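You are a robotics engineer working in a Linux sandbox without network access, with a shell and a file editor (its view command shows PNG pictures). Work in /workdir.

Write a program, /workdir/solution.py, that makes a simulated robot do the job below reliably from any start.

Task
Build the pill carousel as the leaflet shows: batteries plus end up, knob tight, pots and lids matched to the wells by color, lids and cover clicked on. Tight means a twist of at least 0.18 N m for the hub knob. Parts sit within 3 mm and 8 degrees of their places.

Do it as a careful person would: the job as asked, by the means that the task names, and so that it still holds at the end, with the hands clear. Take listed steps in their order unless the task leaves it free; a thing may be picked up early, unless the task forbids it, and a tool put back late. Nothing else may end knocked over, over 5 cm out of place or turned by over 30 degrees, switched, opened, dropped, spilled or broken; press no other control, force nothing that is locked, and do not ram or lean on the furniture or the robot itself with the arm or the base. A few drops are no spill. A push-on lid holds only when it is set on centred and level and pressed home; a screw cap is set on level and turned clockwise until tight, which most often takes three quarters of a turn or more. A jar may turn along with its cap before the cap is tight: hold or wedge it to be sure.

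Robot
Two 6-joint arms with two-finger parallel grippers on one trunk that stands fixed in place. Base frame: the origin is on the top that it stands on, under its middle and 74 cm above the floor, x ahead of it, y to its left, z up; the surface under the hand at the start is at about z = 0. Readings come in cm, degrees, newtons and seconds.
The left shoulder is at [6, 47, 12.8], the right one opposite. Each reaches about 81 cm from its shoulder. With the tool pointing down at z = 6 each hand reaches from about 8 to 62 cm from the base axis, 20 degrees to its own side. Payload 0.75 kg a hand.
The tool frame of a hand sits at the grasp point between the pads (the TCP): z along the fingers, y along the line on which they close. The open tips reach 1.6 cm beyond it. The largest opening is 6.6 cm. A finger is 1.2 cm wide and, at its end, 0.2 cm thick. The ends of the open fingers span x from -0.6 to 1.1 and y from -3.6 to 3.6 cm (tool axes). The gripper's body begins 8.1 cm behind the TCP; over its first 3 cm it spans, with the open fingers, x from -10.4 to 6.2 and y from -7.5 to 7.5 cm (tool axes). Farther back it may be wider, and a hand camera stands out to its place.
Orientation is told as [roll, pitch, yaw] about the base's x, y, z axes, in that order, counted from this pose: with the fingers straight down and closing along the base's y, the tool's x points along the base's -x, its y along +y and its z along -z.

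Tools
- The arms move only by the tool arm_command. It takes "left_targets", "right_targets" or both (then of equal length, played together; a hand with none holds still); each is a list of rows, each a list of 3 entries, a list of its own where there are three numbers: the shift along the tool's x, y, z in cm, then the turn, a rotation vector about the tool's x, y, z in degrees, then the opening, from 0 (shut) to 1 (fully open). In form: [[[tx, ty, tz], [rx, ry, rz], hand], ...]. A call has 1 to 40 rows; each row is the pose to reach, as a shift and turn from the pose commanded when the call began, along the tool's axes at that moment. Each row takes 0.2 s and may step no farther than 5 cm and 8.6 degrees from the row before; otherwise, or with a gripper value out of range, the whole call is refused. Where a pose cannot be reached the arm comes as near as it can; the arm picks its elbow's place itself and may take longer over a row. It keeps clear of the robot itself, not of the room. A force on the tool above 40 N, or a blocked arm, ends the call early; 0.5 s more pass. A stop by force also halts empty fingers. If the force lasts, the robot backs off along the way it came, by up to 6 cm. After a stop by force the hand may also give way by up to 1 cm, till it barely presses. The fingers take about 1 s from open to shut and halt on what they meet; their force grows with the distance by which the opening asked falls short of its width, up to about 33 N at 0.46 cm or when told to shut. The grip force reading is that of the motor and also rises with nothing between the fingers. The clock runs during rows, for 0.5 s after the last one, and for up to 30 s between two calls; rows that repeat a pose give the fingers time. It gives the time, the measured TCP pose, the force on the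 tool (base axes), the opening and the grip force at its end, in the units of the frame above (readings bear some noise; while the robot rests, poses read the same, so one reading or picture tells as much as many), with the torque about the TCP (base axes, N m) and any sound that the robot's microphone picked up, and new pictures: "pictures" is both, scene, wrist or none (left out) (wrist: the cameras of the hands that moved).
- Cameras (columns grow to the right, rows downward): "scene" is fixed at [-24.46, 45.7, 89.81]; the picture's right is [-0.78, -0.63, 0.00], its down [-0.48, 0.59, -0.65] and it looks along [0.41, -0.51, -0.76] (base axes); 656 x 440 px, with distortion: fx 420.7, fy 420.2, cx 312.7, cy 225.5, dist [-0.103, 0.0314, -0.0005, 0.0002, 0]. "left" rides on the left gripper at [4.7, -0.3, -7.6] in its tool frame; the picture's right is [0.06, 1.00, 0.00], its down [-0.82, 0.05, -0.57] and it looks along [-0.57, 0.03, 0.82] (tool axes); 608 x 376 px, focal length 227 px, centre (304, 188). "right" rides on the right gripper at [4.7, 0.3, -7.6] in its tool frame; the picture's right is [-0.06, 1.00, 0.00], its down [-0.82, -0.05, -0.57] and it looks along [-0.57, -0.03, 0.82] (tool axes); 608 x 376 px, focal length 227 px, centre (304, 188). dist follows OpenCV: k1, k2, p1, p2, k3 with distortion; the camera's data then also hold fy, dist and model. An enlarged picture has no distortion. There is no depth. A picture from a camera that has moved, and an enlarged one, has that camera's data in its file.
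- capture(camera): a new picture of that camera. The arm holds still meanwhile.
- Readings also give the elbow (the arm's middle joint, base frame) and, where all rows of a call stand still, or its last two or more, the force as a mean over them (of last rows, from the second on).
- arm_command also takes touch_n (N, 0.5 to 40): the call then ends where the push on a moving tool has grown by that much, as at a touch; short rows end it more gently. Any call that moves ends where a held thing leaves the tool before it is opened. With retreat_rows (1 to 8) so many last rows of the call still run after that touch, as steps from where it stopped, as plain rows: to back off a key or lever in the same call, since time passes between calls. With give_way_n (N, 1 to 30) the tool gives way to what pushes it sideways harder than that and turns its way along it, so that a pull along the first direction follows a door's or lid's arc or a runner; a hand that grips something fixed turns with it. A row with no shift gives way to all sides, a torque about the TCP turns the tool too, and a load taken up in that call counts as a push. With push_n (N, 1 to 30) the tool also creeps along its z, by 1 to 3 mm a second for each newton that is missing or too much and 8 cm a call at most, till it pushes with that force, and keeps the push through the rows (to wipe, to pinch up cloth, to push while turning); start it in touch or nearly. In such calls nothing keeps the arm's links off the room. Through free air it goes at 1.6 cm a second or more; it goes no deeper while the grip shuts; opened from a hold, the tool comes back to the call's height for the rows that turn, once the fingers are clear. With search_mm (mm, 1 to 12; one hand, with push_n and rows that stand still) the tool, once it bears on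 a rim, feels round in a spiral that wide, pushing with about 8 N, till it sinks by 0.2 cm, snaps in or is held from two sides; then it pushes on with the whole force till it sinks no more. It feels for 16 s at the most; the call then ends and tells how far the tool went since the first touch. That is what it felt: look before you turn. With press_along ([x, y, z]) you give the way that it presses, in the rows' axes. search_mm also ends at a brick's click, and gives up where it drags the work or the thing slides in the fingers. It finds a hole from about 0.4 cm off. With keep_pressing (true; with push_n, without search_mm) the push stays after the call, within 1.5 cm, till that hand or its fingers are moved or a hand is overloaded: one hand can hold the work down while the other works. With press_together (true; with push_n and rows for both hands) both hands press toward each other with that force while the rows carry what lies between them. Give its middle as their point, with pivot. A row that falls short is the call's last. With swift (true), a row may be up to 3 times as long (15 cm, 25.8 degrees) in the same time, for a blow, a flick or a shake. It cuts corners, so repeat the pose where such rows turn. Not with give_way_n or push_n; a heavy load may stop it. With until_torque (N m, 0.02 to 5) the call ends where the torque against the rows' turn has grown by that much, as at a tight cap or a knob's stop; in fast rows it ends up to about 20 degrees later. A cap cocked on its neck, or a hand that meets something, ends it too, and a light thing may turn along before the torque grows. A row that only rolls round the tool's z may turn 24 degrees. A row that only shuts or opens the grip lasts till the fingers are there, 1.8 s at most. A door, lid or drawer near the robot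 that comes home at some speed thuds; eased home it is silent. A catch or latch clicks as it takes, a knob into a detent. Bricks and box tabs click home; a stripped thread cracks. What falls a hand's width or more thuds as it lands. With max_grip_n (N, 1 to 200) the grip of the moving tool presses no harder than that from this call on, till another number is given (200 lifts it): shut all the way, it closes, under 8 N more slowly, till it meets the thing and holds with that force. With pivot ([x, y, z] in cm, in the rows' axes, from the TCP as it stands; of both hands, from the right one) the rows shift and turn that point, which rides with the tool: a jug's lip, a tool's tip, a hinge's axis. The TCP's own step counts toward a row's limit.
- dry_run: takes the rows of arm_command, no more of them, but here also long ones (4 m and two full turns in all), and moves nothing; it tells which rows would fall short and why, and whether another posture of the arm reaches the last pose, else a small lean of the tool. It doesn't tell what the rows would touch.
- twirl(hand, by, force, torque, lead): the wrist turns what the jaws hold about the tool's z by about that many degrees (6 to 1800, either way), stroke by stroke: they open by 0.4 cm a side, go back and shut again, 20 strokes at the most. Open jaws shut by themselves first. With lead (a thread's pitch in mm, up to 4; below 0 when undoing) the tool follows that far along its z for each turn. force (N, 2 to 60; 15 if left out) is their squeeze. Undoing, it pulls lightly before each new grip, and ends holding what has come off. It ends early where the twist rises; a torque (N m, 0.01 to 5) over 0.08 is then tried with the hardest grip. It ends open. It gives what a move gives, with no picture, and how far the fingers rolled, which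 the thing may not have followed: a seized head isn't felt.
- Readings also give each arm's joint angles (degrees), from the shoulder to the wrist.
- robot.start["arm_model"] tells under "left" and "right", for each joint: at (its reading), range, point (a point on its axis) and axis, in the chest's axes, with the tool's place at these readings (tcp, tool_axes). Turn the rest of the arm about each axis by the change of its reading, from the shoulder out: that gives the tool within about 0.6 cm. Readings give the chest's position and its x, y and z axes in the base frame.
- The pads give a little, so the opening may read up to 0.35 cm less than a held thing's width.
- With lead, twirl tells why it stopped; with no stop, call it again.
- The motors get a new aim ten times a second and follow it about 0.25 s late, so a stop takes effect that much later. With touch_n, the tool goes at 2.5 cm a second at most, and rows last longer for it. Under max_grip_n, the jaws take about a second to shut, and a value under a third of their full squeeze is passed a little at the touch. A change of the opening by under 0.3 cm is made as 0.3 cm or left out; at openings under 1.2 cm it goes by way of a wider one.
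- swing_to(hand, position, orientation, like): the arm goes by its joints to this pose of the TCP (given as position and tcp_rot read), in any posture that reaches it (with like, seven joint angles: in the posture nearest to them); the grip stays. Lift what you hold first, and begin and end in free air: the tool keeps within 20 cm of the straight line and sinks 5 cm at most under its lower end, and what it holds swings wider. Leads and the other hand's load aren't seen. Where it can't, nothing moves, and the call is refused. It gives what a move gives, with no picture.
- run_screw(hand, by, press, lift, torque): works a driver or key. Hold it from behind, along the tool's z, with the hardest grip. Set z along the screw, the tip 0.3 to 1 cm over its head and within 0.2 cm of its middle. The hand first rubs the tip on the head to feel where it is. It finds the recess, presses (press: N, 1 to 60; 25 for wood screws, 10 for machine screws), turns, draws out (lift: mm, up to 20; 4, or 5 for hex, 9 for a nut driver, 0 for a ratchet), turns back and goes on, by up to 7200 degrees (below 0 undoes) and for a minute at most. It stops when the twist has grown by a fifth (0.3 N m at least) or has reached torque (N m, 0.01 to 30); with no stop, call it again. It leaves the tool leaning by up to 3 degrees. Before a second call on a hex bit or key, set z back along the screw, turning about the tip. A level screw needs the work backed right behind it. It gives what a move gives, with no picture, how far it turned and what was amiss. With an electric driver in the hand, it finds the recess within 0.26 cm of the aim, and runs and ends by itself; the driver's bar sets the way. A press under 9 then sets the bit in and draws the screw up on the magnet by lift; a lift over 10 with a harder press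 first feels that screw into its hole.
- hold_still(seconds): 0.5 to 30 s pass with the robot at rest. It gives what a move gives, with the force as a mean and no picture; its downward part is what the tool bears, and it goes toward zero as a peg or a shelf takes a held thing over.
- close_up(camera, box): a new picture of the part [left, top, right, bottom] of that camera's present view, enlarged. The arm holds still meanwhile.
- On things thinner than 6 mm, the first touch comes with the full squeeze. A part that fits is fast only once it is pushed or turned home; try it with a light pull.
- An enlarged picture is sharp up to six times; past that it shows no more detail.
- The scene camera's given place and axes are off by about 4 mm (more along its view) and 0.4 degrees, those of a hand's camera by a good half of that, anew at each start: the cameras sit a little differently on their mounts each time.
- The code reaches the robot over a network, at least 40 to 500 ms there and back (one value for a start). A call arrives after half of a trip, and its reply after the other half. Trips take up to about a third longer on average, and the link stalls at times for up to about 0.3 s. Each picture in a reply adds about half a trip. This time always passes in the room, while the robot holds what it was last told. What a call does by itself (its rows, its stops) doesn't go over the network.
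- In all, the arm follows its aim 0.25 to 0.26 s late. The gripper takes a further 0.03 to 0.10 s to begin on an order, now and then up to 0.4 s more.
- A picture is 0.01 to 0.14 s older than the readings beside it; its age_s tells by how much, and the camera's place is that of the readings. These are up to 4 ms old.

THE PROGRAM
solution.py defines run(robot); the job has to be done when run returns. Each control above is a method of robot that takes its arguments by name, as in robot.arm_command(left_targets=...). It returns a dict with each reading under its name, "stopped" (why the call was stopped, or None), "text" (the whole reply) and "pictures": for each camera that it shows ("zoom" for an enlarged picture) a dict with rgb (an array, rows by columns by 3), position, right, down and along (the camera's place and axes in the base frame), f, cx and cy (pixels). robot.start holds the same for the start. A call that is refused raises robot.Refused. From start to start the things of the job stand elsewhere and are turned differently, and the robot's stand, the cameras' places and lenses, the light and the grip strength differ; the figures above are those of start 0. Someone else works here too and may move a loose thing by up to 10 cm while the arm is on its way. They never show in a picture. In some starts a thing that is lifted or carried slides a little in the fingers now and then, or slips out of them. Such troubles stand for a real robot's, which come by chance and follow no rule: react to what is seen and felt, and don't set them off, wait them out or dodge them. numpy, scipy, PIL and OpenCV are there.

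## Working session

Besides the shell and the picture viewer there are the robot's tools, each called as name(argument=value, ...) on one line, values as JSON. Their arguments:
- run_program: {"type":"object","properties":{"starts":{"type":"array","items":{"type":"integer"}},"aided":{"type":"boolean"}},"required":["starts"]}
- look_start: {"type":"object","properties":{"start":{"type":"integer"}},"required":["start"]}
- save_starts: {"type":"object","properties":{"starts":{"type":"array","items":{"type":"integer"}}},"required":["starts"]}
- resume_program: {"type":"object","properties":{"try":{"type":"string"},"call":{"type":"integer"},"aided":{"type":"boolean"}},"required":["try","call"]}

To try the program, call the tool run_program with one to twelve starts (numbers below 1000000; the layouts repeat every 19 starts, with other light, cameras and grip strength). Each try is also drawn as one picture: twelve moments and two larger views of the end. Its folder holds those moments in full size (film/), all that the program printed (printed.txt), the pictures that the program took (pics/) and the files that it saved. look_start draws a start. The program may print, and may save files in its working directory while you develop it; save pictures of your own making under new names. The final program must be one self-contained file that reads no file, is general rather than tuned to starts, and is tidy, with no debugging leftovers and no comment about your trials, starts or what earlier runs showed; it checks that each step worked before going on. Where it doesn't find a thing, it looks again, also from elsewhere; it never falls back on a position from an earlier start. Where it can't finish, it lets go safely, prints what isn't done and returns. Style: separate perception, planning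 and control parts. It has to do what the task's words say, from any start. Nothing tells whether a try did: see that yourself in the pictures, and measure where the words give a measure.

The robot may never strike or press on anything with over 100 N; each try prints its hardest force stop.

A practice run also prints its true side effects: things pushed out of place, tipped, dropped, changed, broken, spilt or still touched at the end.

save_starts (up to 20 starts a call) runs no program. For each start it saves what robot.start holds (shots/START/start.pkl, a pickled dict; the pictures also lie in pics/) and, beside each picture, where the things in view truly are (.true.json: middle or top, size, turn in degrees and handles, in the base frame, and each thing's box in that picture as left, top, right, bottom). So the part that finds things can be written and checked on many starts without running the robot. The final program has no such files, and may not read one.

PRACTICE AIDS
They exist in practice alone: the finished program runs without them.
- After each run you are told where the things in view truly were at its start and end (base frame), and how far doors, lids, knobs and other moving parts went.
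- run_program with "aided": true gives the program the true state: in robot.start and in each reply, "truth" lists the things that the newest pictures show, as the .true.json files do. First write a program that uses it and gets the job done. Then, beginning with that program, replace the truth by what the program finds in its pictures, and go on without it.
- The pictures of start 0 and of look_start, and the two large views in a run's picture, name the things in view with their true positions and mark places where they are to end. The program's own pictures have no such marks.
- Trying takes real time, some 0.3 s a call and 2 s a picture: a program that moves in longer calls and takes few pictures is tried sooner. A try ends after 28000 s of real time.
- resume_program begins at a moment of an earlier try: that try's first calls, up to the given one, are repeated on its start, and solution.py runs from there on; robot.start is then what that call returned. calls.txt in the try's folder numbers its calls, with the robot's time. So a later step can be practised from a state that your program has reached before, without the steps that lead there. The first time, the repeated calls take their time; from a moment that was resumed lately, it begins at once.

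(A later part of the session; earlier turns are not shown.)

```bash
cd /workdir; grep -n "TWIST_" src/i_job.py | head; python - <<'EOF'
import cv2,glob,numpy as np
fs=sorted(glob.glob('/workdir/runs/050_start163/pics/*.png'))[-6:]
t=[cv2.resize(cv2.imread(f),(608,376)) for f in fs]
cv2.imwrite('/workdir/view/a.png',np.vstack([np.hstack(t[:3]),np.hstack(t[3:])]))
print(fs)
EOF
cat runs/050_start167/printed.txt; sed -n 1,369p src/i_job.py | grep -v "#dev"
```

```text
141:TWIST_WANTED, TWIST_ENOUGH, TWIST_SNUG = 0.47, 0.40, 0.26
376:            twist = 0.0 if twist < TWIST_SNUG and self.runs_freely() else self.nip_up()
377:            if twist > TWIST_ENOUGH:
405:            if best < TWIST_WANTED and abs(arm.joints[5]) < 169 and self.fits_fingers(KNOB):
['/workdir/runs/050_start163/pics/745_zoom.png', '/workdir/runs/050_start163/pics/752_zoom.png', '/workdir/runs/050_start163/pics/758_zoom.png', '/workdir/runs/050_start163/pics/760_zoom.png', '/workdir/runs/050_start163/pics/767_zoom.png', '/workdir/runs/050_start163/pics/779_zoom.png']
Setback with the battery: the battery is not where it was.
Setback with the knob: the left arm fell short.
Setback with the knob: the left arm fell short.
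The carousel is built.


# ======================================================================================
# The job: getting about and finding things.
# ======================================================================================

VIEWPOINTS = ((48, -60, 0), (44, -10, 10), (32, -10, 10), (26, 10, 0), (14, 40, -10), (14, 0, 0), (14, -80, 0),
              (21, -80, 0), (32, -30, 0))
WIDE = [104, 0, 504, 247]


class Trouble(Exception):
    """A step that can't be done."""


def ball(kind, frame, margin):
    return carry(frame, [0, 0, kind.height / 2]), math.hypot(kind.radius, kind.height / 2) + margin


class Scout:
    """Moves the hands about and keeps the world up to date."""

    def __init__(self, robot):
        self.link, self.world = Link(robot), World()
        self.eyes, self.planner = Eyes(self.link, self.world), Planner(self.world)
        self.arms = {hand: Arm(self.link, self.world.belief, hand) for hand in SIDES}
        self.parked, self.sought, self.given_up = set(), set(), set()

    def go(self, hand, goal):
        """Bring a hand to a pose, with the other one out of its way."""
        for other in set(SIDES) - self.parked - {hand}:
            self.park(other)
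        self.parked.discard(hand)
        self.drive(hand, goal)

    def drive(self, hand, goal):
        arm, world, goal = self.arms[hand], self.world, within_reach(hand, goal)
        if world.is_holding(hand):
            load = carry(world.held_pose(), outline(world.hold.part.kind))
            arm.travel(self.planner.route(hand, arm.tool, goal, arm.gap, load), 3.2)
        else:
            arm.travel(self.planner.route(hand, arm.tool, goal, max(arm.gap, arm.opening)), 4.2)

    def park(self, hand):
        self.drive(hand, around(hand, 27, -12, 20))
        self.parked.add(hand)

    def view_from(self, hand, tool):
        """A picture from this pose, or from as near it as the hand gets."""
        with contextlib.suppress(Mishap):
            self.go(hand, tool)
        if self.arms[hand].opening < WIDEST and not self.world.is_holding(hand):
            self.arms[hand].set_fingers(WIDEST)
        return self.eyes.take(hand, WIDE)

    def look(self, hand, *balls):
        """An enlarged picture of these (middle, radius) pairs."""
        points = [middle + radius * way for middle, radius in balls for way in np.r_[np.eye(3), -np.eye(3)]]
        return self.eyes.aim_at(hand, np.array(points), self.arms[hand].tool)

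    def find_axis(self, hand):
        """Look at a large part with the hand rolled either way; that tells how far the camera is from its axis."""
        world, foot = self.world, pose(None, shoulder(hand))
        part = min((world.base, world.wheel), key=lambda part: distance(world.pose_of(part), foot))
        frame = world.pose_of(part)
        above = around(hand, min(distance(frame, foot), 46), SIDES[hand] * bearing(hand, frame), 16)
        self.eyes.calibrate(part, [self.view_from(hand, spun(above, twist)) for twist in (90, 0, -90)])

    def survey(self):
        world, eyes = self.world, self.eyes
        far_side = np.array(list(itertools.product((42, 70), (-35, 45), (0, 26))), float)
        scenes, views = [], {}
        for hand, arm in self.arms.items():
            self.drive(hand, pose(arm.tool[:3, :3], [*arm.tool[:2, 3], max(arm.tool[2, 3], 24)]))
        for hand in SIDES:
            scenes.append(eyes.aim_at('scene', far_side))
            views[hand] = [self.view_from(hand, around(hand, radius, angle, 25, lean))
                           for radius, angle, lean in VIEWPOINTS]
        left, right = views['left'], views['right']
        eyes.find(LEAFLET, scenes)
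        in_turn = [view for pair in zip(left, right) for view in pair]
        for part, order in ((world.base, in_turn), (world.wheel, left[::-1] + right)):
            eyes.find(part.kind, order)
            self.require(part)
            eyes.calibrate(part, left + right + scenes)
        eyes.find(LEAFLET, left[:4] + right[:4])
        for hand in reversed(SIDES):
            self.find_axis(hand)
        for kind in (POT, LID):
            eyes.find(kind, right[::-1] + left)
        for kind in (COVER, KNOB, BATTERY, BUSHING):
            eyes.find(kind, left[::-1] + right)

    def search(self, part, patience=None):
        """Look for a lost part, beginning where it was last or where its like are; tells whether it was found.

        A part that may have fallen is looked for on the table first, and from then on also on top of the others.
        """
        world = self.world
        known = [other for other in world.parts if other.attitude is not None and other.kind is not LEAFLET]
        hints = [part] if part in known else [other for other in known if other.kind is part.kind] or known
        middle = np.mean([world.pose_of(other)[:2, 3] for other in hints], axis=0) if hints else np.array([30.0, 0.0])
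        perches = part.kind.perches if part.handled and part in self.sought else ()
        self.sought.add(part)
        for hand, tool in itertools.islice(self.planner.viewpoints(middle), patience):
            self.eyes.find(part.kind, [self.view_from(hand, tool)], part.kind.attitudes, perches)
            if part.state != 'lost':
                return True
        return False

    def require(self, part):
        """Find a lost part; if it doesn't show nearby, it may have been taken for one of its like."""
        if part.state == 'lost' and not self.search(part, 6):
            for other in self.world.parts:
                if other.kind is part.kind and other.state == 'loose':
                    other.state = 'lost'
            if not self.search(part):
                raise Trouble(f'the {part} is nowhere to be seen')

    def find_lost(self, needed):
        """Look everywhere for the lost parts that are needed now, and briefly for those that might be in the way."""
        for part in self.world.lost():
            if part in needed:
                self.require(part)
            elif part.state == 'lost' and part not in self.given_up | {self.world.leaflet} and not self.search(part, 9):
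                self.given_up.add(part)


# ======================================================================================
# The job: taking parts and putting them in their places.
# ======================================================================================

POT_ORDER = ('green', 'yellow', 'orange', 'red', 'pink', 'purple', 'blue')
LARGE = (COVER, WHEEL)
CLICK_FORCES = (17, 22, 27, 31)
LIGHT_GRIP, FIRM_GRIP = 20, 200
THREAD_PITCH = 0.125
TWIST_WANTED, TWIST_ENOUGH, TWIST_SNUG = 0.47, 0.40, 0.26


class Builder(Scout):
    """`move` is the move under way; `setbacks` counts the mishaps with its part, `mishaps` those in this grip."""

    def __init__(self, robot):
        super().__init__(robot)
        self.move, self.setbacks, self.mishaps = None, 0, 0

    @property
    def arm(self):
        return self.arms[self.move.hand]

    @property
    def load(self):
        return self.world.hold.part

    @property
    def load_pose(self):
        return self.arm.tool @ self.world.held_pose()

    @property
    def foot(self):
        """The middle of the held part's underside, in the tool's axes."""
        return self.world.held_pose()[:3, 3]

    def steps(self):
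        """The parts and their seats in the leaflet's order."""
        world, base, wheel = self.world, self.world.base, self.world.wheel
        for battery, hole in zip(world.batteries, CELL_HOLES):
            yield battery, Seat(base, standing(*hole, 2.4), 2.0, HOLDER_TOP - 2.4, 0.05, (base,))
        yield world.cover, Seat(base, standing(13.72, 0, 3.2), 4.3, HOLDER_TOP - 3.2, 0.07, (base, *world.batteries))
        yield world.bushing, Seat(base, standing(0, 0, DECK), 4.8, PIN_TOP - DECK, 0.07, (base, world.cover))
        yield wheel, Seat(base, standing(0, 0, 2.4), 4.6, 3.6, 0.06, (base, world.bushing))
        yield world.knob, Seat(base, standing(0, 0, 6.05), 1.0, PIN_TOP - 6.05, 0.06, (wheel,))
        for colour in POT_ORDER:
            well = standing(*WELLS[colour], WELL_FLOOR)
            yield world.pots[colour], Seat(wheel, well, 1.6, WELL_RIM - WELL_FLOOR, 0.08, (wheel,))
        for colour in POT_ORDER:
            pot = world.pots[colour]
            yield world.lids[colour], Seat(pot, standing(0, 0, 2.5), 1.3, 0.9, 0.06, (wheel, pot))

    # ---------------------------------------------------------------- taking

    def sight(self, part):
        """Make sure from above that a part and its neighbours are where they were."""
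        world, eyes = self.world, self.eyes
        view = eyes.take(self.move.hand, WIDE)
        world.belief.loosen(part, [0.6, 0.6, 4])
        gone = [] if eyes.observe(view, part, 1.5) else [part]
        neighbours = [other for other in world.parts if other.state == 'loose' and other is not part]
        gone += eyes.missing(eyes.correct(view), neighbours)
        for other in gone:
            other.state = 'lost'
        if gone:
            raise Mishap(f'the {gone[0]} is not where it was')

    def close_on(self, part, force):
        """Shut the fingers on a part as planned, at the place where it shows now."""
        kind, world, arm, take = part.kind, self.world, self.arm, self.move.take
        planned = world.pose_of(part)
        arm.opening = min(kind.width + 2 * take.play, WIDEST)
        self.go(arm.hand, shifted(take.tool, (kind.bite + (9 if kind is WHEEL else 4.5)) * UP))
        self.sight(part)
        frame = world.pose_of(part)
        if kind.period or is_lying(frame):
            grip = frame @ inverse(planned) @ take.tool
        else:
            grip = shifted(take.tool, frame[:3, 3] - planned[:3, 3])
        self.planner.failed.append(take.tool)
        if not arm.reaches(shifted(grip, -0.7 * UP)):
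            raise Mishap(f'the {part} is out of reach that way')
        tips = np.array([0, 0, TIP])
        arm.slide(shifted(grip, (kind.bite + 2) * UP), shifted(grip, (kind.bite + 0.5) * UP), pace=1.0)
        arm.line_up(tips, carry(grip, tips) + (kind.bite + 0.5) * UP, 0.1 if kind is KNOB else take.play / 3.5, 3)
        arm.slide(grip)
        for _ in range(3):
            if not -0.35 < arm.tool[2, 3] - grip[2, 3] < 0.17:
                arm.dip(tips, carry(grip, tips)[2] - 0.05)
        arm.set_fingers(0, max_grip_n=force)

    def pick(self, part):
        kind = part.kind
        self.close_on(part, FIRM_GRIP)
        part.handled = True
        if not self.fits_fingers(kind):
            part.state = 'lost'
            raise Mishap(f'the fingers missed the {part}')
        held = inverse(self.arm.tool) @ self.world.pose_of(part)
        held[1, 3] -= carry(held, [0, 0, kind.height - kind.bite / 2])[1]
        self.world.take_hold(self.move.hand, part, held)
        self.planner.failed.clear()
        self.mishaps = 0

    def fits_fingers(self, kind):
        return self.arm.opening == 0 and -0.55 < self.arm.gap - kind.width < 0.2

    def tool_for(self, goal, height=0.0):
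        """The tool's pose that has the held part so far above its goal, turned as planned as far as the part allows."""
        kind, back = self.load.kind, inverse(self.world.held_pose())
        spare = wrap(tool_yaw(self.move.leave.tool) - tool_yaw(goal @ back))
        if kind is WHEEL or is_lying(goal):
            spare = 0
        elif kind.period:
            spare -= wrap(spare, kind.period)
        return shifted(spun(goal, spare), height * UP) @ back

    def check_load(self, goal):
        """Measure the held part in a picture that also shows its goal; returns the picture."""
        part, before = self.load, self.load_pose
        if not self.fits_fingers(part.kind):
            raise Mishap(f'the {part} has left the fingers')
        view = self.look(self.move.hand, ball(part.kind, before, 0.3), (goal[:3, 3], part.kind.radius + 2.5))
        if not self.eyes.measure_hold(view, 0.07 + 0.02 * self.setbacks):
            raise Mishap(f'the {part} does not show between the fingers')
        after = self.load_pose
        if np.linalg.norm(after[:3, 3] - before[:3, 3]) > 0.5 or angle_between(after[:3, 2], before[:3, 2]) > 4:
            raise Mishap(f'the {part} has slid in the fingers')
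        return view

    def check_seat(self, seat, view, shift):
        """Measure a seat that may have shifted by about so much; tells whether any of its marks showed."""
        self.world.belief.unsettle(seat.marks[-1], shift)
        return any([self.eyes.observe(view, mark, 0.5 + 3 * shift) for mark in seat.marks])

    # ---------------------------------------------------------------- leaving

    def let_go(self, goal, carrier=None):
        """Open the fingers on a part that rests at about this pose and lift them clear of it."""
        arm, part, kind = self.arm, self.load, self.load.kind
        if not self.is_on_pin():
            arm.relax()
        tool, frame = arm.tool, self.load_pose
        arm.set_fingers(min(kind.width + 2 * min(self.move.leave.play, 0.6), WIDEST))
        rest = spun(pose(goal[:3, :3], [*frame[:2, 3], goal[2, 3]]), yaw_of(frame) - yaw_of(goal))
        self.world.belief.place(part, rest, 0.15, carrier)
        part.state, self.world.hold = 'loose', None
        top = shifted(tool, (kind.bite + (9 if kind is WHEEL else 3.5)) * UP)
        arm.slide(shifted(tool, (kind.bite + 0.5) * UP), within_reach(arm.hand, top), pace=0.8)

    def set_down(self):
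        arm, spot = self.arm, self.move.stop
        self.go(arm.hand, self.tool_for(spot, 2.0))
        if self.mishaps < 5:
            self.check_load(spot)
        arm.slide(self.tool_for(spot, 0.8), self.tool_for(spot, -0.15), pace=0.4)
        if self.load_pose[2, 3] > spot[2, 3] + 0.5 and self.mishaps < 5:
            raise Mishap(f'something lies under the {self.load}')
        self.let_go(spot)

    def preview(self, seat):
        """Look at a seat with the hand as it will stand there, before a large part hides it."""
        view = self.view_from(self.move.hand, shifted(self.move.leave.tool, (seat.clear + 2) * UP))
        if not self.check_seat(seat, view, 0.25):
            self.find_again(seat)

    def approach(self, seat):
        """Carry the held part over its seat."""
        hand, goal = self.move.hand, self.world.seat_pose(seat)
        self.go(hand, self.tool_for(goal, seat.clear + 1.6))
        view = self.check_load(goal)
        if self.load.kind in LARGE:
            self.check_seat(seat, view, 0.05)
        elif not self.check_seat(seat, view, 0.25) and not self.check_seat(seat, self.eyes.take(hand), 0.25):
            self.find_again(seat)

    def find_again(self, seat):
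        """Look for a seat from higher up, else count the base as lost; either way the move must be planned anew."""
        base = self.world.base
        for hand, tool in itertools.islice(self.planner.viewpoints(self.world.pose_of(base)[:2, 3]), 3):
            view = self.view_from(hand, shifted(tool, 5 * UP))
            self.world.belief.loosen(base, [2, 2, 6])
            self.world.belief.loosen(seat.marks[0], [0, 0, 10])
            if self.eyes.observe(view, seat.marks[0], 4.0, VAGUE, range(-24, 25, 8)):
                break
        else:
            base.state = 'lost'
        raise Mishap(f'the {seat.carrier} was not where it had been')

    def enter(self, seat):
        """Bring the held part into the mouth of its seat."""
        arm, world = self.arm, self.world
        for attempt, nudge in enumerate((0, 0.07, -0.07)):
            goal = world.seat_pose(seat)
            joints = world.belief.read_joints(arm.hand, self.tool_for(goal, seat.mouth))
            joints = arm.dipped(joints, self.foot, goal[2, 3] + seat.mouth + 0.3)
            hover = world.belief.true_tool(arm.hand, tool_at(arm.hand, joints))
            arm.slide(*([] if attempt else [shifted(hover, (seat.clear + 0.5 - seat.mouth) * UP)]), hover)
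            self.check_seat(seat, self.check_load(goal), 0.07)
            mouth = world.seat_pose(seat)[:3, 3] + seat.mouth * UP + nudge * hover[:3, 0] * [1, 1, 0]
            if not 0.12 < self.load_pose[2, 3] - mouth[2] < 0.6:
                arm.dip(self.foot, mouth[2] + 0.3)
            if arm.line_up(self.foot, mouth, seat.tolerance) < 3 * seat.tolerance and self.sinks(mouth[2]):
                return
            arm.dip(self.foot, mouth[2] + 0.5)
        raise Mishap(f'the {self.load} does not go in')

    def sinks(self, level):
        """Lower the held part; tells whether it gets below this level. The knob can't before it is turned."""
        for depth in (0.55, 0.9):
            self.arm.dip(self.foot, level - depth)
            if self.load.kind is KNOB or self.load_pose[2, 3] < level - 0.55 * depth:
                return True
        return False

    def click(self, part):
        """Press ever harder with the shut fingers on the middle of a part that has been set on, until it snaps."""
        arm, spot = self.arm, carry(self.world.pose_of(part), [0, 0, part.kind.height + 0.25])
        tip, axes = lowest_tip(arm.tool), arm.tool[:3, :3]
        arm.set_fingers(0)
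        arm.slide(pose(axes, spot - axes @ tip + 1.6 * UP), pose(axes, spot - axes @ tip + 0.7 * UP))
        arm.line_up(tip, spot, 0.15, 3)
        arm.dip(tip, spot[2] - 0.15)
        for force in CLICK_FORCES:
            if not self.link.heard_click():
                arm.press(tip, force)
        arm.relax()
        arm.slide(within_reach(arm.hand, shifted(arm.tool, 3 * UP)))
        if not self.link.heard_click():
            raise Mishap(f'the {part} does not click on')

    def is_on_pin(self):
        """Whether the hand is at the knob, and the knob so low on its pin that the thread may have caught."""
        return (self.load.kind is KNOB and distance(self.load_pose, self.world.pose_of(self.world.base)) < 1.5
                and self.load_pose[2, 3] < PIN_TOP + 0.1)
```

View /workdir/view/a.png

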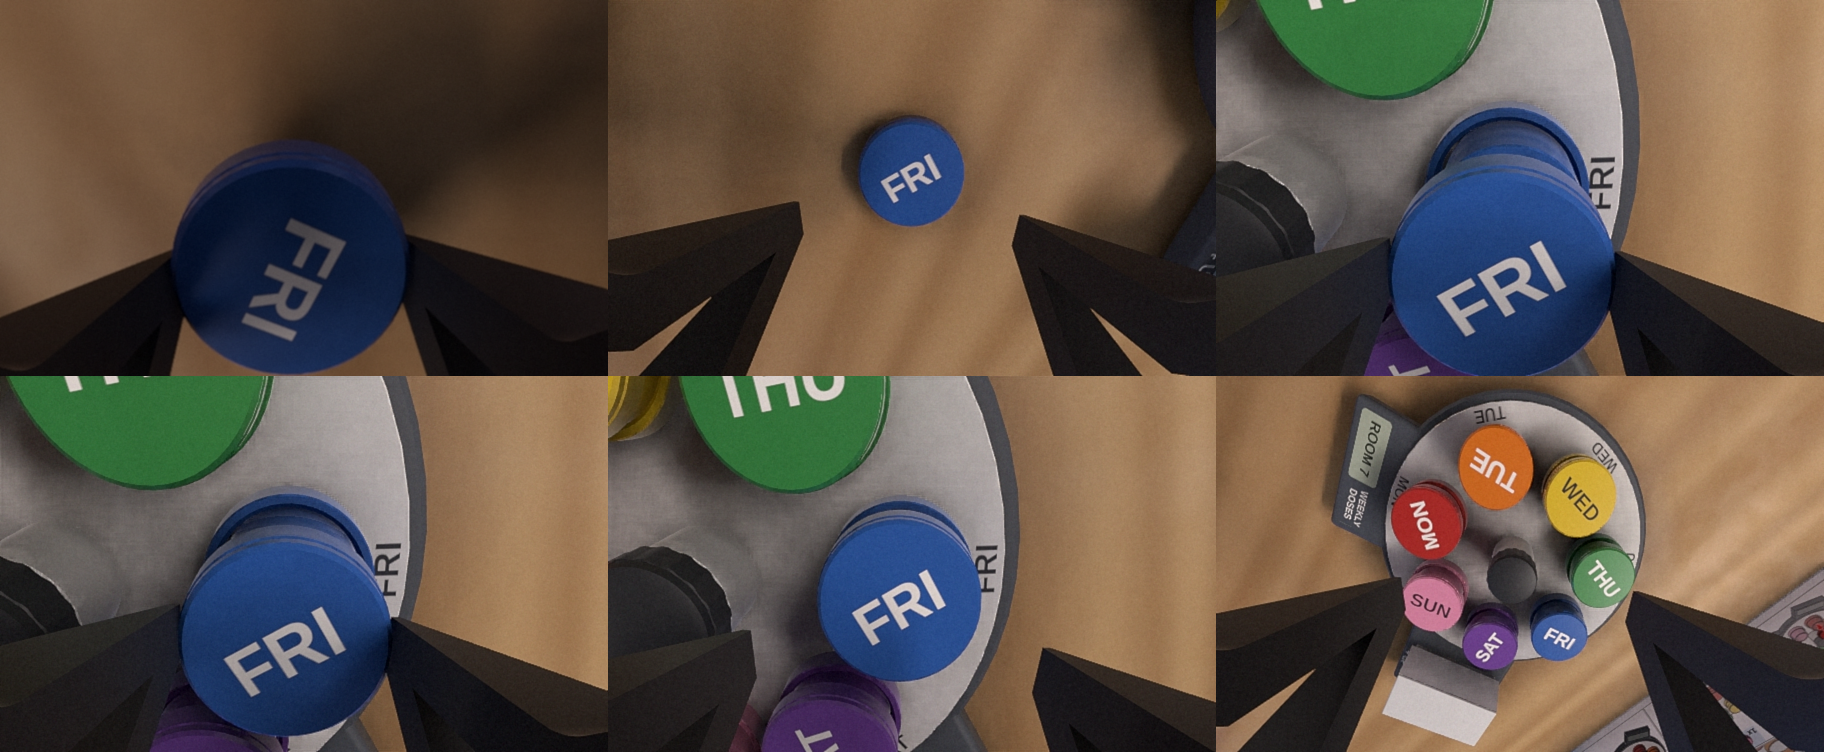

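```bash
cd /workdir; awk 'NR>=150 && NR<=400' runs/050_start167/calls.txt | awk '{printf "%s:%s:%s ", $1,$2,substr($4,1,5)} END{print ""}'; grep -n "fell short" -B22 -A12 src/h_control.py | grep -v "#dev" | head -120; sed -n 445,600p src/i_job.py | grep -v "#dev"
```

```text
150:371.0:arm_c 151:374.4:arm_c 152:375.6:arm_c 153:376.9:arm_c 154:379.7:arm_c 155:380.0:close 156:383.9:arm_c 157:384.9:swing 158:386.3:arm_c 159:386.6:close 160:390.9:arm_c 161:391.2:close 162:392.0:dry_r 163:395.4:arm_c 164:397.7:arm_c 165:399.1:arm_c 166:404.1:arm_c 167:404.4:close 168:407.3:arm_c 169:407.6:close 170:410.6:arm_c 171:413.6:arm_c 172:414.8:arm_c 173:416.0:arm_c 174:420.2:arm_c 175:420.6:close 176:426.4:arm_c 177:427.5:swing 178:427.8:close 179:428.4:dry_r 180:430.8:arm_c 181:432.2:arm_c 182:434.8:arm_c 183:439.2:arm_c 184:440.2:swing 185:440.5:close 186:441.1:dry_r 187:443.5:arm_c 188:444.8:arm_c 189:447.3:arm_c 190:452.1:arm_c 191:453.1:swing 192:453.5:close 193:454.1:dry_r 194:456.5:arm_c 195:459.1:arm_c 196:461.3:arm_c 197:462.7:arm_c 198:465.6:arm_c 199:465.9:close 200:469.1:arm_c 201:470.3:arm_c 202:471.5:arm_c 203:474.3:arm_c 204:478.3:arm_c 205:478.6:close 206:479.3:dry_r 207:481.8:arm_c 208:484.4:arm_c 209:486.6:arm_c 210:488.0:arm_c 211:492.8:arm_c 212:493.8:swing 213:494.1:close 214:496.9:arm_c 215:497.2:close 216:500.4:arm_c 217:502.6:arm_c 218:504.3:arm_c 219:508.3:arm_c 220:509.5:arm_c 221:511.0:arm_c 222:514.5:arm_c 223:514.8:close 224:517.0:arm_c 225:519.0:arm_c 226:525.2:arm_c 227:526.5:arm_c 228:527.9:arm_c 229:531.3:arm_c 230:531.6:close 231:533.8:arm_c 232:536.0:arm_c 233:542.2:arm_c 234:543.5:arm_c 235:544.9:arm_c 236:548.3:arm_c 237:548.6:close 238:550.8:arm_c 239:553.0:arm_c 240:559.9:arm_c 241:561.1:arm_c 242:562.5:arm_c 243:565.9:arm_c 244:566.2:close 245:568.4:arm_c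 246:570.9:arm_c 247:576.7:arm_c 248:577.9:arm_c 249:579.3:arm_c 250:582.7:arm_c 251:583.0:close 252:585.2:arm_c 253:587.5:arm_c 254:591.8:arm_c 255:593.0:arm_c 256:594.4:arm_c 257:597.9:arm_c 258:598.2:close 259:600.4:arm_c 260:602.8:arm_c 261:610.6:arm_c 262:611.8:arm_c 263:613.3:arm_c 264:616.7:arm_c 265:617.0:close 266:619.2:arm_c 267:621.4:arm_c 268:627.2:arm_c 269:628.8:arm_c 270:629.8:arm_c 271:630.8:arm_c 272:632.0:arm_c 273:634.9:arm_c 274:641.5:arm_c 275:642.5:swing 276:647.2:arm_c 277:647.5:close 278:648.1:dry_r 279:650.5:arm_c 280:652.8:arm_c 281:654.7:arm_c 282:659.4:arm_c 283:659.8:close 284:662.9:arm_c 285:664.1:arm_c 286:665.3:arm_c 287:668.2:arm_c 288:675.0:arm_c 289:676.0:swing 290:680.9:arm_c 291:681.2:close 292:681.9:dry_r 293:684.3:arm_c 294:686.5:arm_c 295:688.5:arm_c 296:693.9:arm_c 297:694.2:close 298:697.2:arm_c 299:697.5:close 300:701.1:arm_c 301:703.7:arm_c 302:705.9:arm_c 303:707.7:arm_c 304:709.0:arm_c 305:710.2:arm_c 306:713.0:arm_c 307:713.3:close 308:719.9:arm_c 309:720.9:swing 310:724.3:arm_c 311:724.6:close 312:725.3:dry_r 313:727.7:arm_c 314:729.9:arm_c 315:731.9:arm_c 316:737.1:arm_c 317:737.4:close 318:740.6:arm_c 319:741.8:arm_c 320:743.5:arm_c 321:746.3:arm_c 322:753.1:arm_c 323:757.8:arm_c 324:758.0:close 325:758.7:dry_r 326:761.2:arm_c 327:763.4:arm_c 328:765.4:arm_c 329:770.2:arm_c 330:770.5:close 331:773.4:arm_c 332:773.8:close 333:777.0:arm_c 334:779.2:arm_c 335:781.1:arm_c 336:782.3:arm_c 337:783.5:arm_c 338:786.3:arm_c 339:786.6:close 340:793.6:arm_c 341:794.6:swing 342:798.9:arm_c 343:799.9:swing 344:800.3:close 345:800.9:dry_r 346:803.3:arm_c 347:805.6:arm_c 348:807.5:arm_c 349:812.8:arm_c 350:813.1:close 351:816.0:arm_c 352:817.2:arm_c 353:818.5:arm_c 354:821.3:arm_c 355:827.9:arm_c 356:832.6:arm_c 357:833.0:close 358:833.6:dry_r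 359:836.0:arm_c 360:838.2:arm_c 361:840.1:arm_c 362:844.4:arm_c 363:844.7:close 364:847.6:arm_c 365:847.9:close 366:850.8:arm_c 367:852.6:arm_c 368:853.9:arm_c 369:855.1:arm_c 370:857.9:arm_c 371:858.2:close 372:864.6:arm_c 373:865.6:swing 374:865.9:close 375:866.5:dry_r 376:869.0:arm_c 377:871.2:arm_c 378:873.1:arm_c 379:877.6:arm_c 380:877.9:close 381:880.9:arm_c 382:881.2:close 383:884.7:arm_c 384:886.9:arm_c 385:888.7:arm_c 386:889.9:arm_c 387:891.2:arm_c 388:894.0:arm_c 389:894.3:close 390:902.6:arm_c 391:903.6:swing 392:907.5:arm_c 393:907.8:close 394:908.5:dry_r 395:911.0:arm_c 396:913.2:arm_c 397:915.1:arm_c 398:920.3:arm_c 399:921.3:swing 400:921.6:close 
74-    def take_charge(self):
75-        """In free air, tell the arm outright to be where it is, so that its aim is known."""
76-        aim = tool_at(self.hand, self.still(self.joints))
77-        self.link.call('swing_to', hand=self.hand, position=aim[:3, 3].tolist(), like=self.reading('joint angles'),
78-                       orientation=Rotation.from_matrix(aim[:3, :3] @ TOOL_DOWN).as_euler('xyz', degrees=True).tolist())
79-        self.aim, self.drift = aim, 0
80-
81-    def targets(self, rows):
82-        opening = min(self.opening / WIDEST, 1.0)
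83-        return {f'{self.hand}_targets': [[shift.tolist(), vector.tolist(), opening] for shift, vector in rows]}
84-
85-    def reaches(self, tool):
86-        """Whether the robot would let the hand go straight to this pose."""
87-        move = inverse(self.aim) @ tool_at(self.hand, self.still(self.belief.read_joints(self.hand, tool)))
88-        reply = self.link.call('dry_run', **self.targets([(move[:3, 3], turn_vector(move[:3, :3]))]))
89-        return 'fall short' not in reply['text']
90-
91-    def send(self, rows, end, **options):
92-        """One call with these shifts and turns, which leave the aim at the pose `end`."""
93-        reply = self.link.call('arm_command', **self.targets(rows), **options)
94-        if reply['stopped'] or 'out of reach' in reply['text']:
95-            self.aim, self.drift = tool_at(self.hand, self.still(self.joints)), math.inf
96:            raise Mishap(reply['stopped'] or f'the {self.hand} arm fell short')
97-        self.aim, self.drift = end, self.drift + 1
98-
99-    def play(self, aims, **options):
100-        """Send aims that are given as joint angles."""
101-        poses = []
102-        for joints in aims:
103-            poses += steps_between(poses[-1] if poses else self.aim, tool_at(self.hand, joints), 4.8, 8.4)
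104-        while poses:
105-            rows = [(move[:3, 3], turn_vector(move[:3, :3])) for move in inverse(self.aim) @ np.array(poses[:40])]
106-            rows = list(itertools.takewhile(lambda row: np.linalg.norm(row[1]) < 165, rows))
107-            self.send(rows, poses[len(rows) - 1], **options)
108-            poses = poses[len(rows):]
            frame = self.eyes.measure_seated(view, part)
            if frame is not None and is_home(part.kind, inverse(world.seat_pose(seat)) @ frame):
                return
        if frame is None:
            part.state = 'lost'
        else:
            world.belief.place(part, frame, 0.3)
        raise Mishap(f'the {part} does not sit in its place')

    # ---------------------------------------------------------------- the whole

    def back_off(self):
        """See whether the part is still held, and rise a little; the knob is not pulled off its pin."""
        arm = self.arm
        if self.world.hold and self.is_on_pin():
            self.let_go(standing(*self.load_pose[:3, 3]), self.world.wheel)
        if self.world.hold:
            arm.set_fingers(0, max_grip_n=FIRM_GRIP)
            if not self.fits_fingers(self.load.kind):
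                self.world.belief.place(self.load, standing(*self.load_pose[:2, 3], 0, yaw_of(self.load_pose)))
                self.load.state, self.world.hold = 'lost', None
        if arm.opening == 0 and not self.world.hold:
            arm.set_fingers(max(arm.gap + 1.2, 3.0))
        arm.slide(within_reach(arm.hand, shifted(arm.tool, 3 * UP)))

    def recover(self, part, seat):
        """Get clear after a mishap; a part that has left the fingers over its seat may be in it, or have dragged it."""
        world, was_held = self.world, part.state == 'held'
        self.back_off()
        if was_held and part.state != 'held' and distance(world.pose_of(part), world.seat_pose(seat)) < 2.5:
            world.belief.place(part, shifted(world.seat_pose(seat), 0.3 * (part.kind is KNOB) * UP), 0.15, seat.carrier)
            part.state = 'loose'
            self.arm.set_fingers(WIDEST)
            self.check_seat(seat, self.eyes.take(self.move.hand, WIDE), 1.0)
            if part.kind is not KNOB:
                self.confirm(part, seat)
                self.finish(part)

    def advance(self, part, seat):
        """Make the next move that brings a part toward its seat."""
        world = self.world
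        self.find_lost([part, *seat.carrier.stack])
        if part.state == 'held':
            regrip = self.mishaps > 2
            self.move = self.planner.onward(self.move.hand, part, world.held_pose(), world.seat_pose(seat), regrip)
        else:
            self.move = self.planner.move(part, world.seat_pose(seat))
        if self.move.cost == math.inf:
            if part.state == 'held' or self.setbacks > 3:
                raise Trouble(f'no hand gets the {part} to its place')
            part.state, self.move = 'lost', None
            raise Mishap(f'the {part} cannot be gripped where it seems to be')
        if part.state != 'held':
            if part.kind in LARGE and self.move.stop is None:
                self.preview(seat)
            self.pick(part)
        if self.move.stop is None:
            self.insert(seat)
        else:
            self.set_down()

    def install(self, part, seat):
        upset, self.setbacks = False, 0
        for _ in range(24):
            try:
                if upset and self.move:
                    self.recover(part, seat)
                else:
                    self.advance(part, seat)
                upset = False
            except Mishap as mishap:
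                print(f'Setback with the {part}: {mishap}.')
                upset, self.setbacks, self.mishaps = True, self.setbacks + 1, self.mishaps + 1
            if part.state == 'fitted':
                return
        raise Trouble(f'the {part} could not be fitted')

    def inspect(self):
        """Look the carousel over; returns those of its outer parts that don't show in their places."""
        world = self.world
        unseen = [world.base, world.cover, world.wheel, world.knob, *world.lids.values()]
        world.belief.loosen(world.base, [0.3, 0.3, 2])
        world.belief.loosen(world.wheel, [0.05, 0.05, 4])
        for hand, tool in itertools.islice(self.planner.viewpoints(world.pose_of(world.wheel)[:2, 3]), 3):
            view = self.view_from(hand, shifted(tool, 5 * UP))
            unseen = [part for part in unseen
                      if not self.eyes.observe(view, part, 1.0, yaws=(-6, 0, 6) if part.kind is WHEEL else (0,))]
            if not unseen:
                break
        return unseen

    def turn_wheel(self, angle):
        """Lead the wheel round by one of its lids; the pot's play in the well takes up a degree."""
        self.move, lid = self.planner.handle(self.world.lids.values())
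        hub = self.world.pose_of(self.world.wheel)
        with contextlib.suppress(Mishap):
            self.close_on(lid, LIGHT_GRIP)
            swing = hub @ standing(0, 0, 0, angle + math.copysign(1, angle)) @ inverse(hub)
            self.arm.slide(swing @ self.arm.tool, pace=0.2)
        self.back_off()

    def true_up(self):
        """The wheel spins freely, so the work may have turned it."""
        world = self.world
        for tries_left in (3, 2, 1, 0):
            unseen = self.inspect()
            stray = yaw_of(inverse(world.pose_of(world.base)) @ world.pose_of(world.wheel))
            if abs(stray) < 3 or not tries_left:
                break
            self.turn_wheel(-stray)
        if abs(stray) > 6:
            raise Trouble('the wheel does not turn back to its place')
        if unseen:
            raise Trouble(f'the {unseen[0]} does not show in its place')

    def build(self):
        self.survey()
        for part, seat in self.steps():
            if part.state != 'fitted':
                self.install(part, seat)
        self.true_up()

    def put_away(self):
        """Leave the held part on the free table, or else on whatever is under it."""
        self.back_off()
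        if self.world.hold:
            self.mishaps = math.inf
            self.move = self.planner.onward(self.move.hand, self.load, self.world.held_pose(), None, True)
            if self.move.cost < math.inf:
                self.set_down()
            else:
                self.arm.lower_until_touch()
                self.arm.set_fingers(WIDEST)
                self.load.state, self.world.hold = 'lost', None

    def withdraw(self):
        """Let go of whatever is held and take both hands away."""
        for _ in range(5):
            with contextlib.suppress(Mishap):
                if self.world.hold:
                    self.put_away()
                for hand in sorted(set(SIDES) - self.parked):
                    self.park(hand)
                return


def run(robot):
    job = Builder(robot)
```

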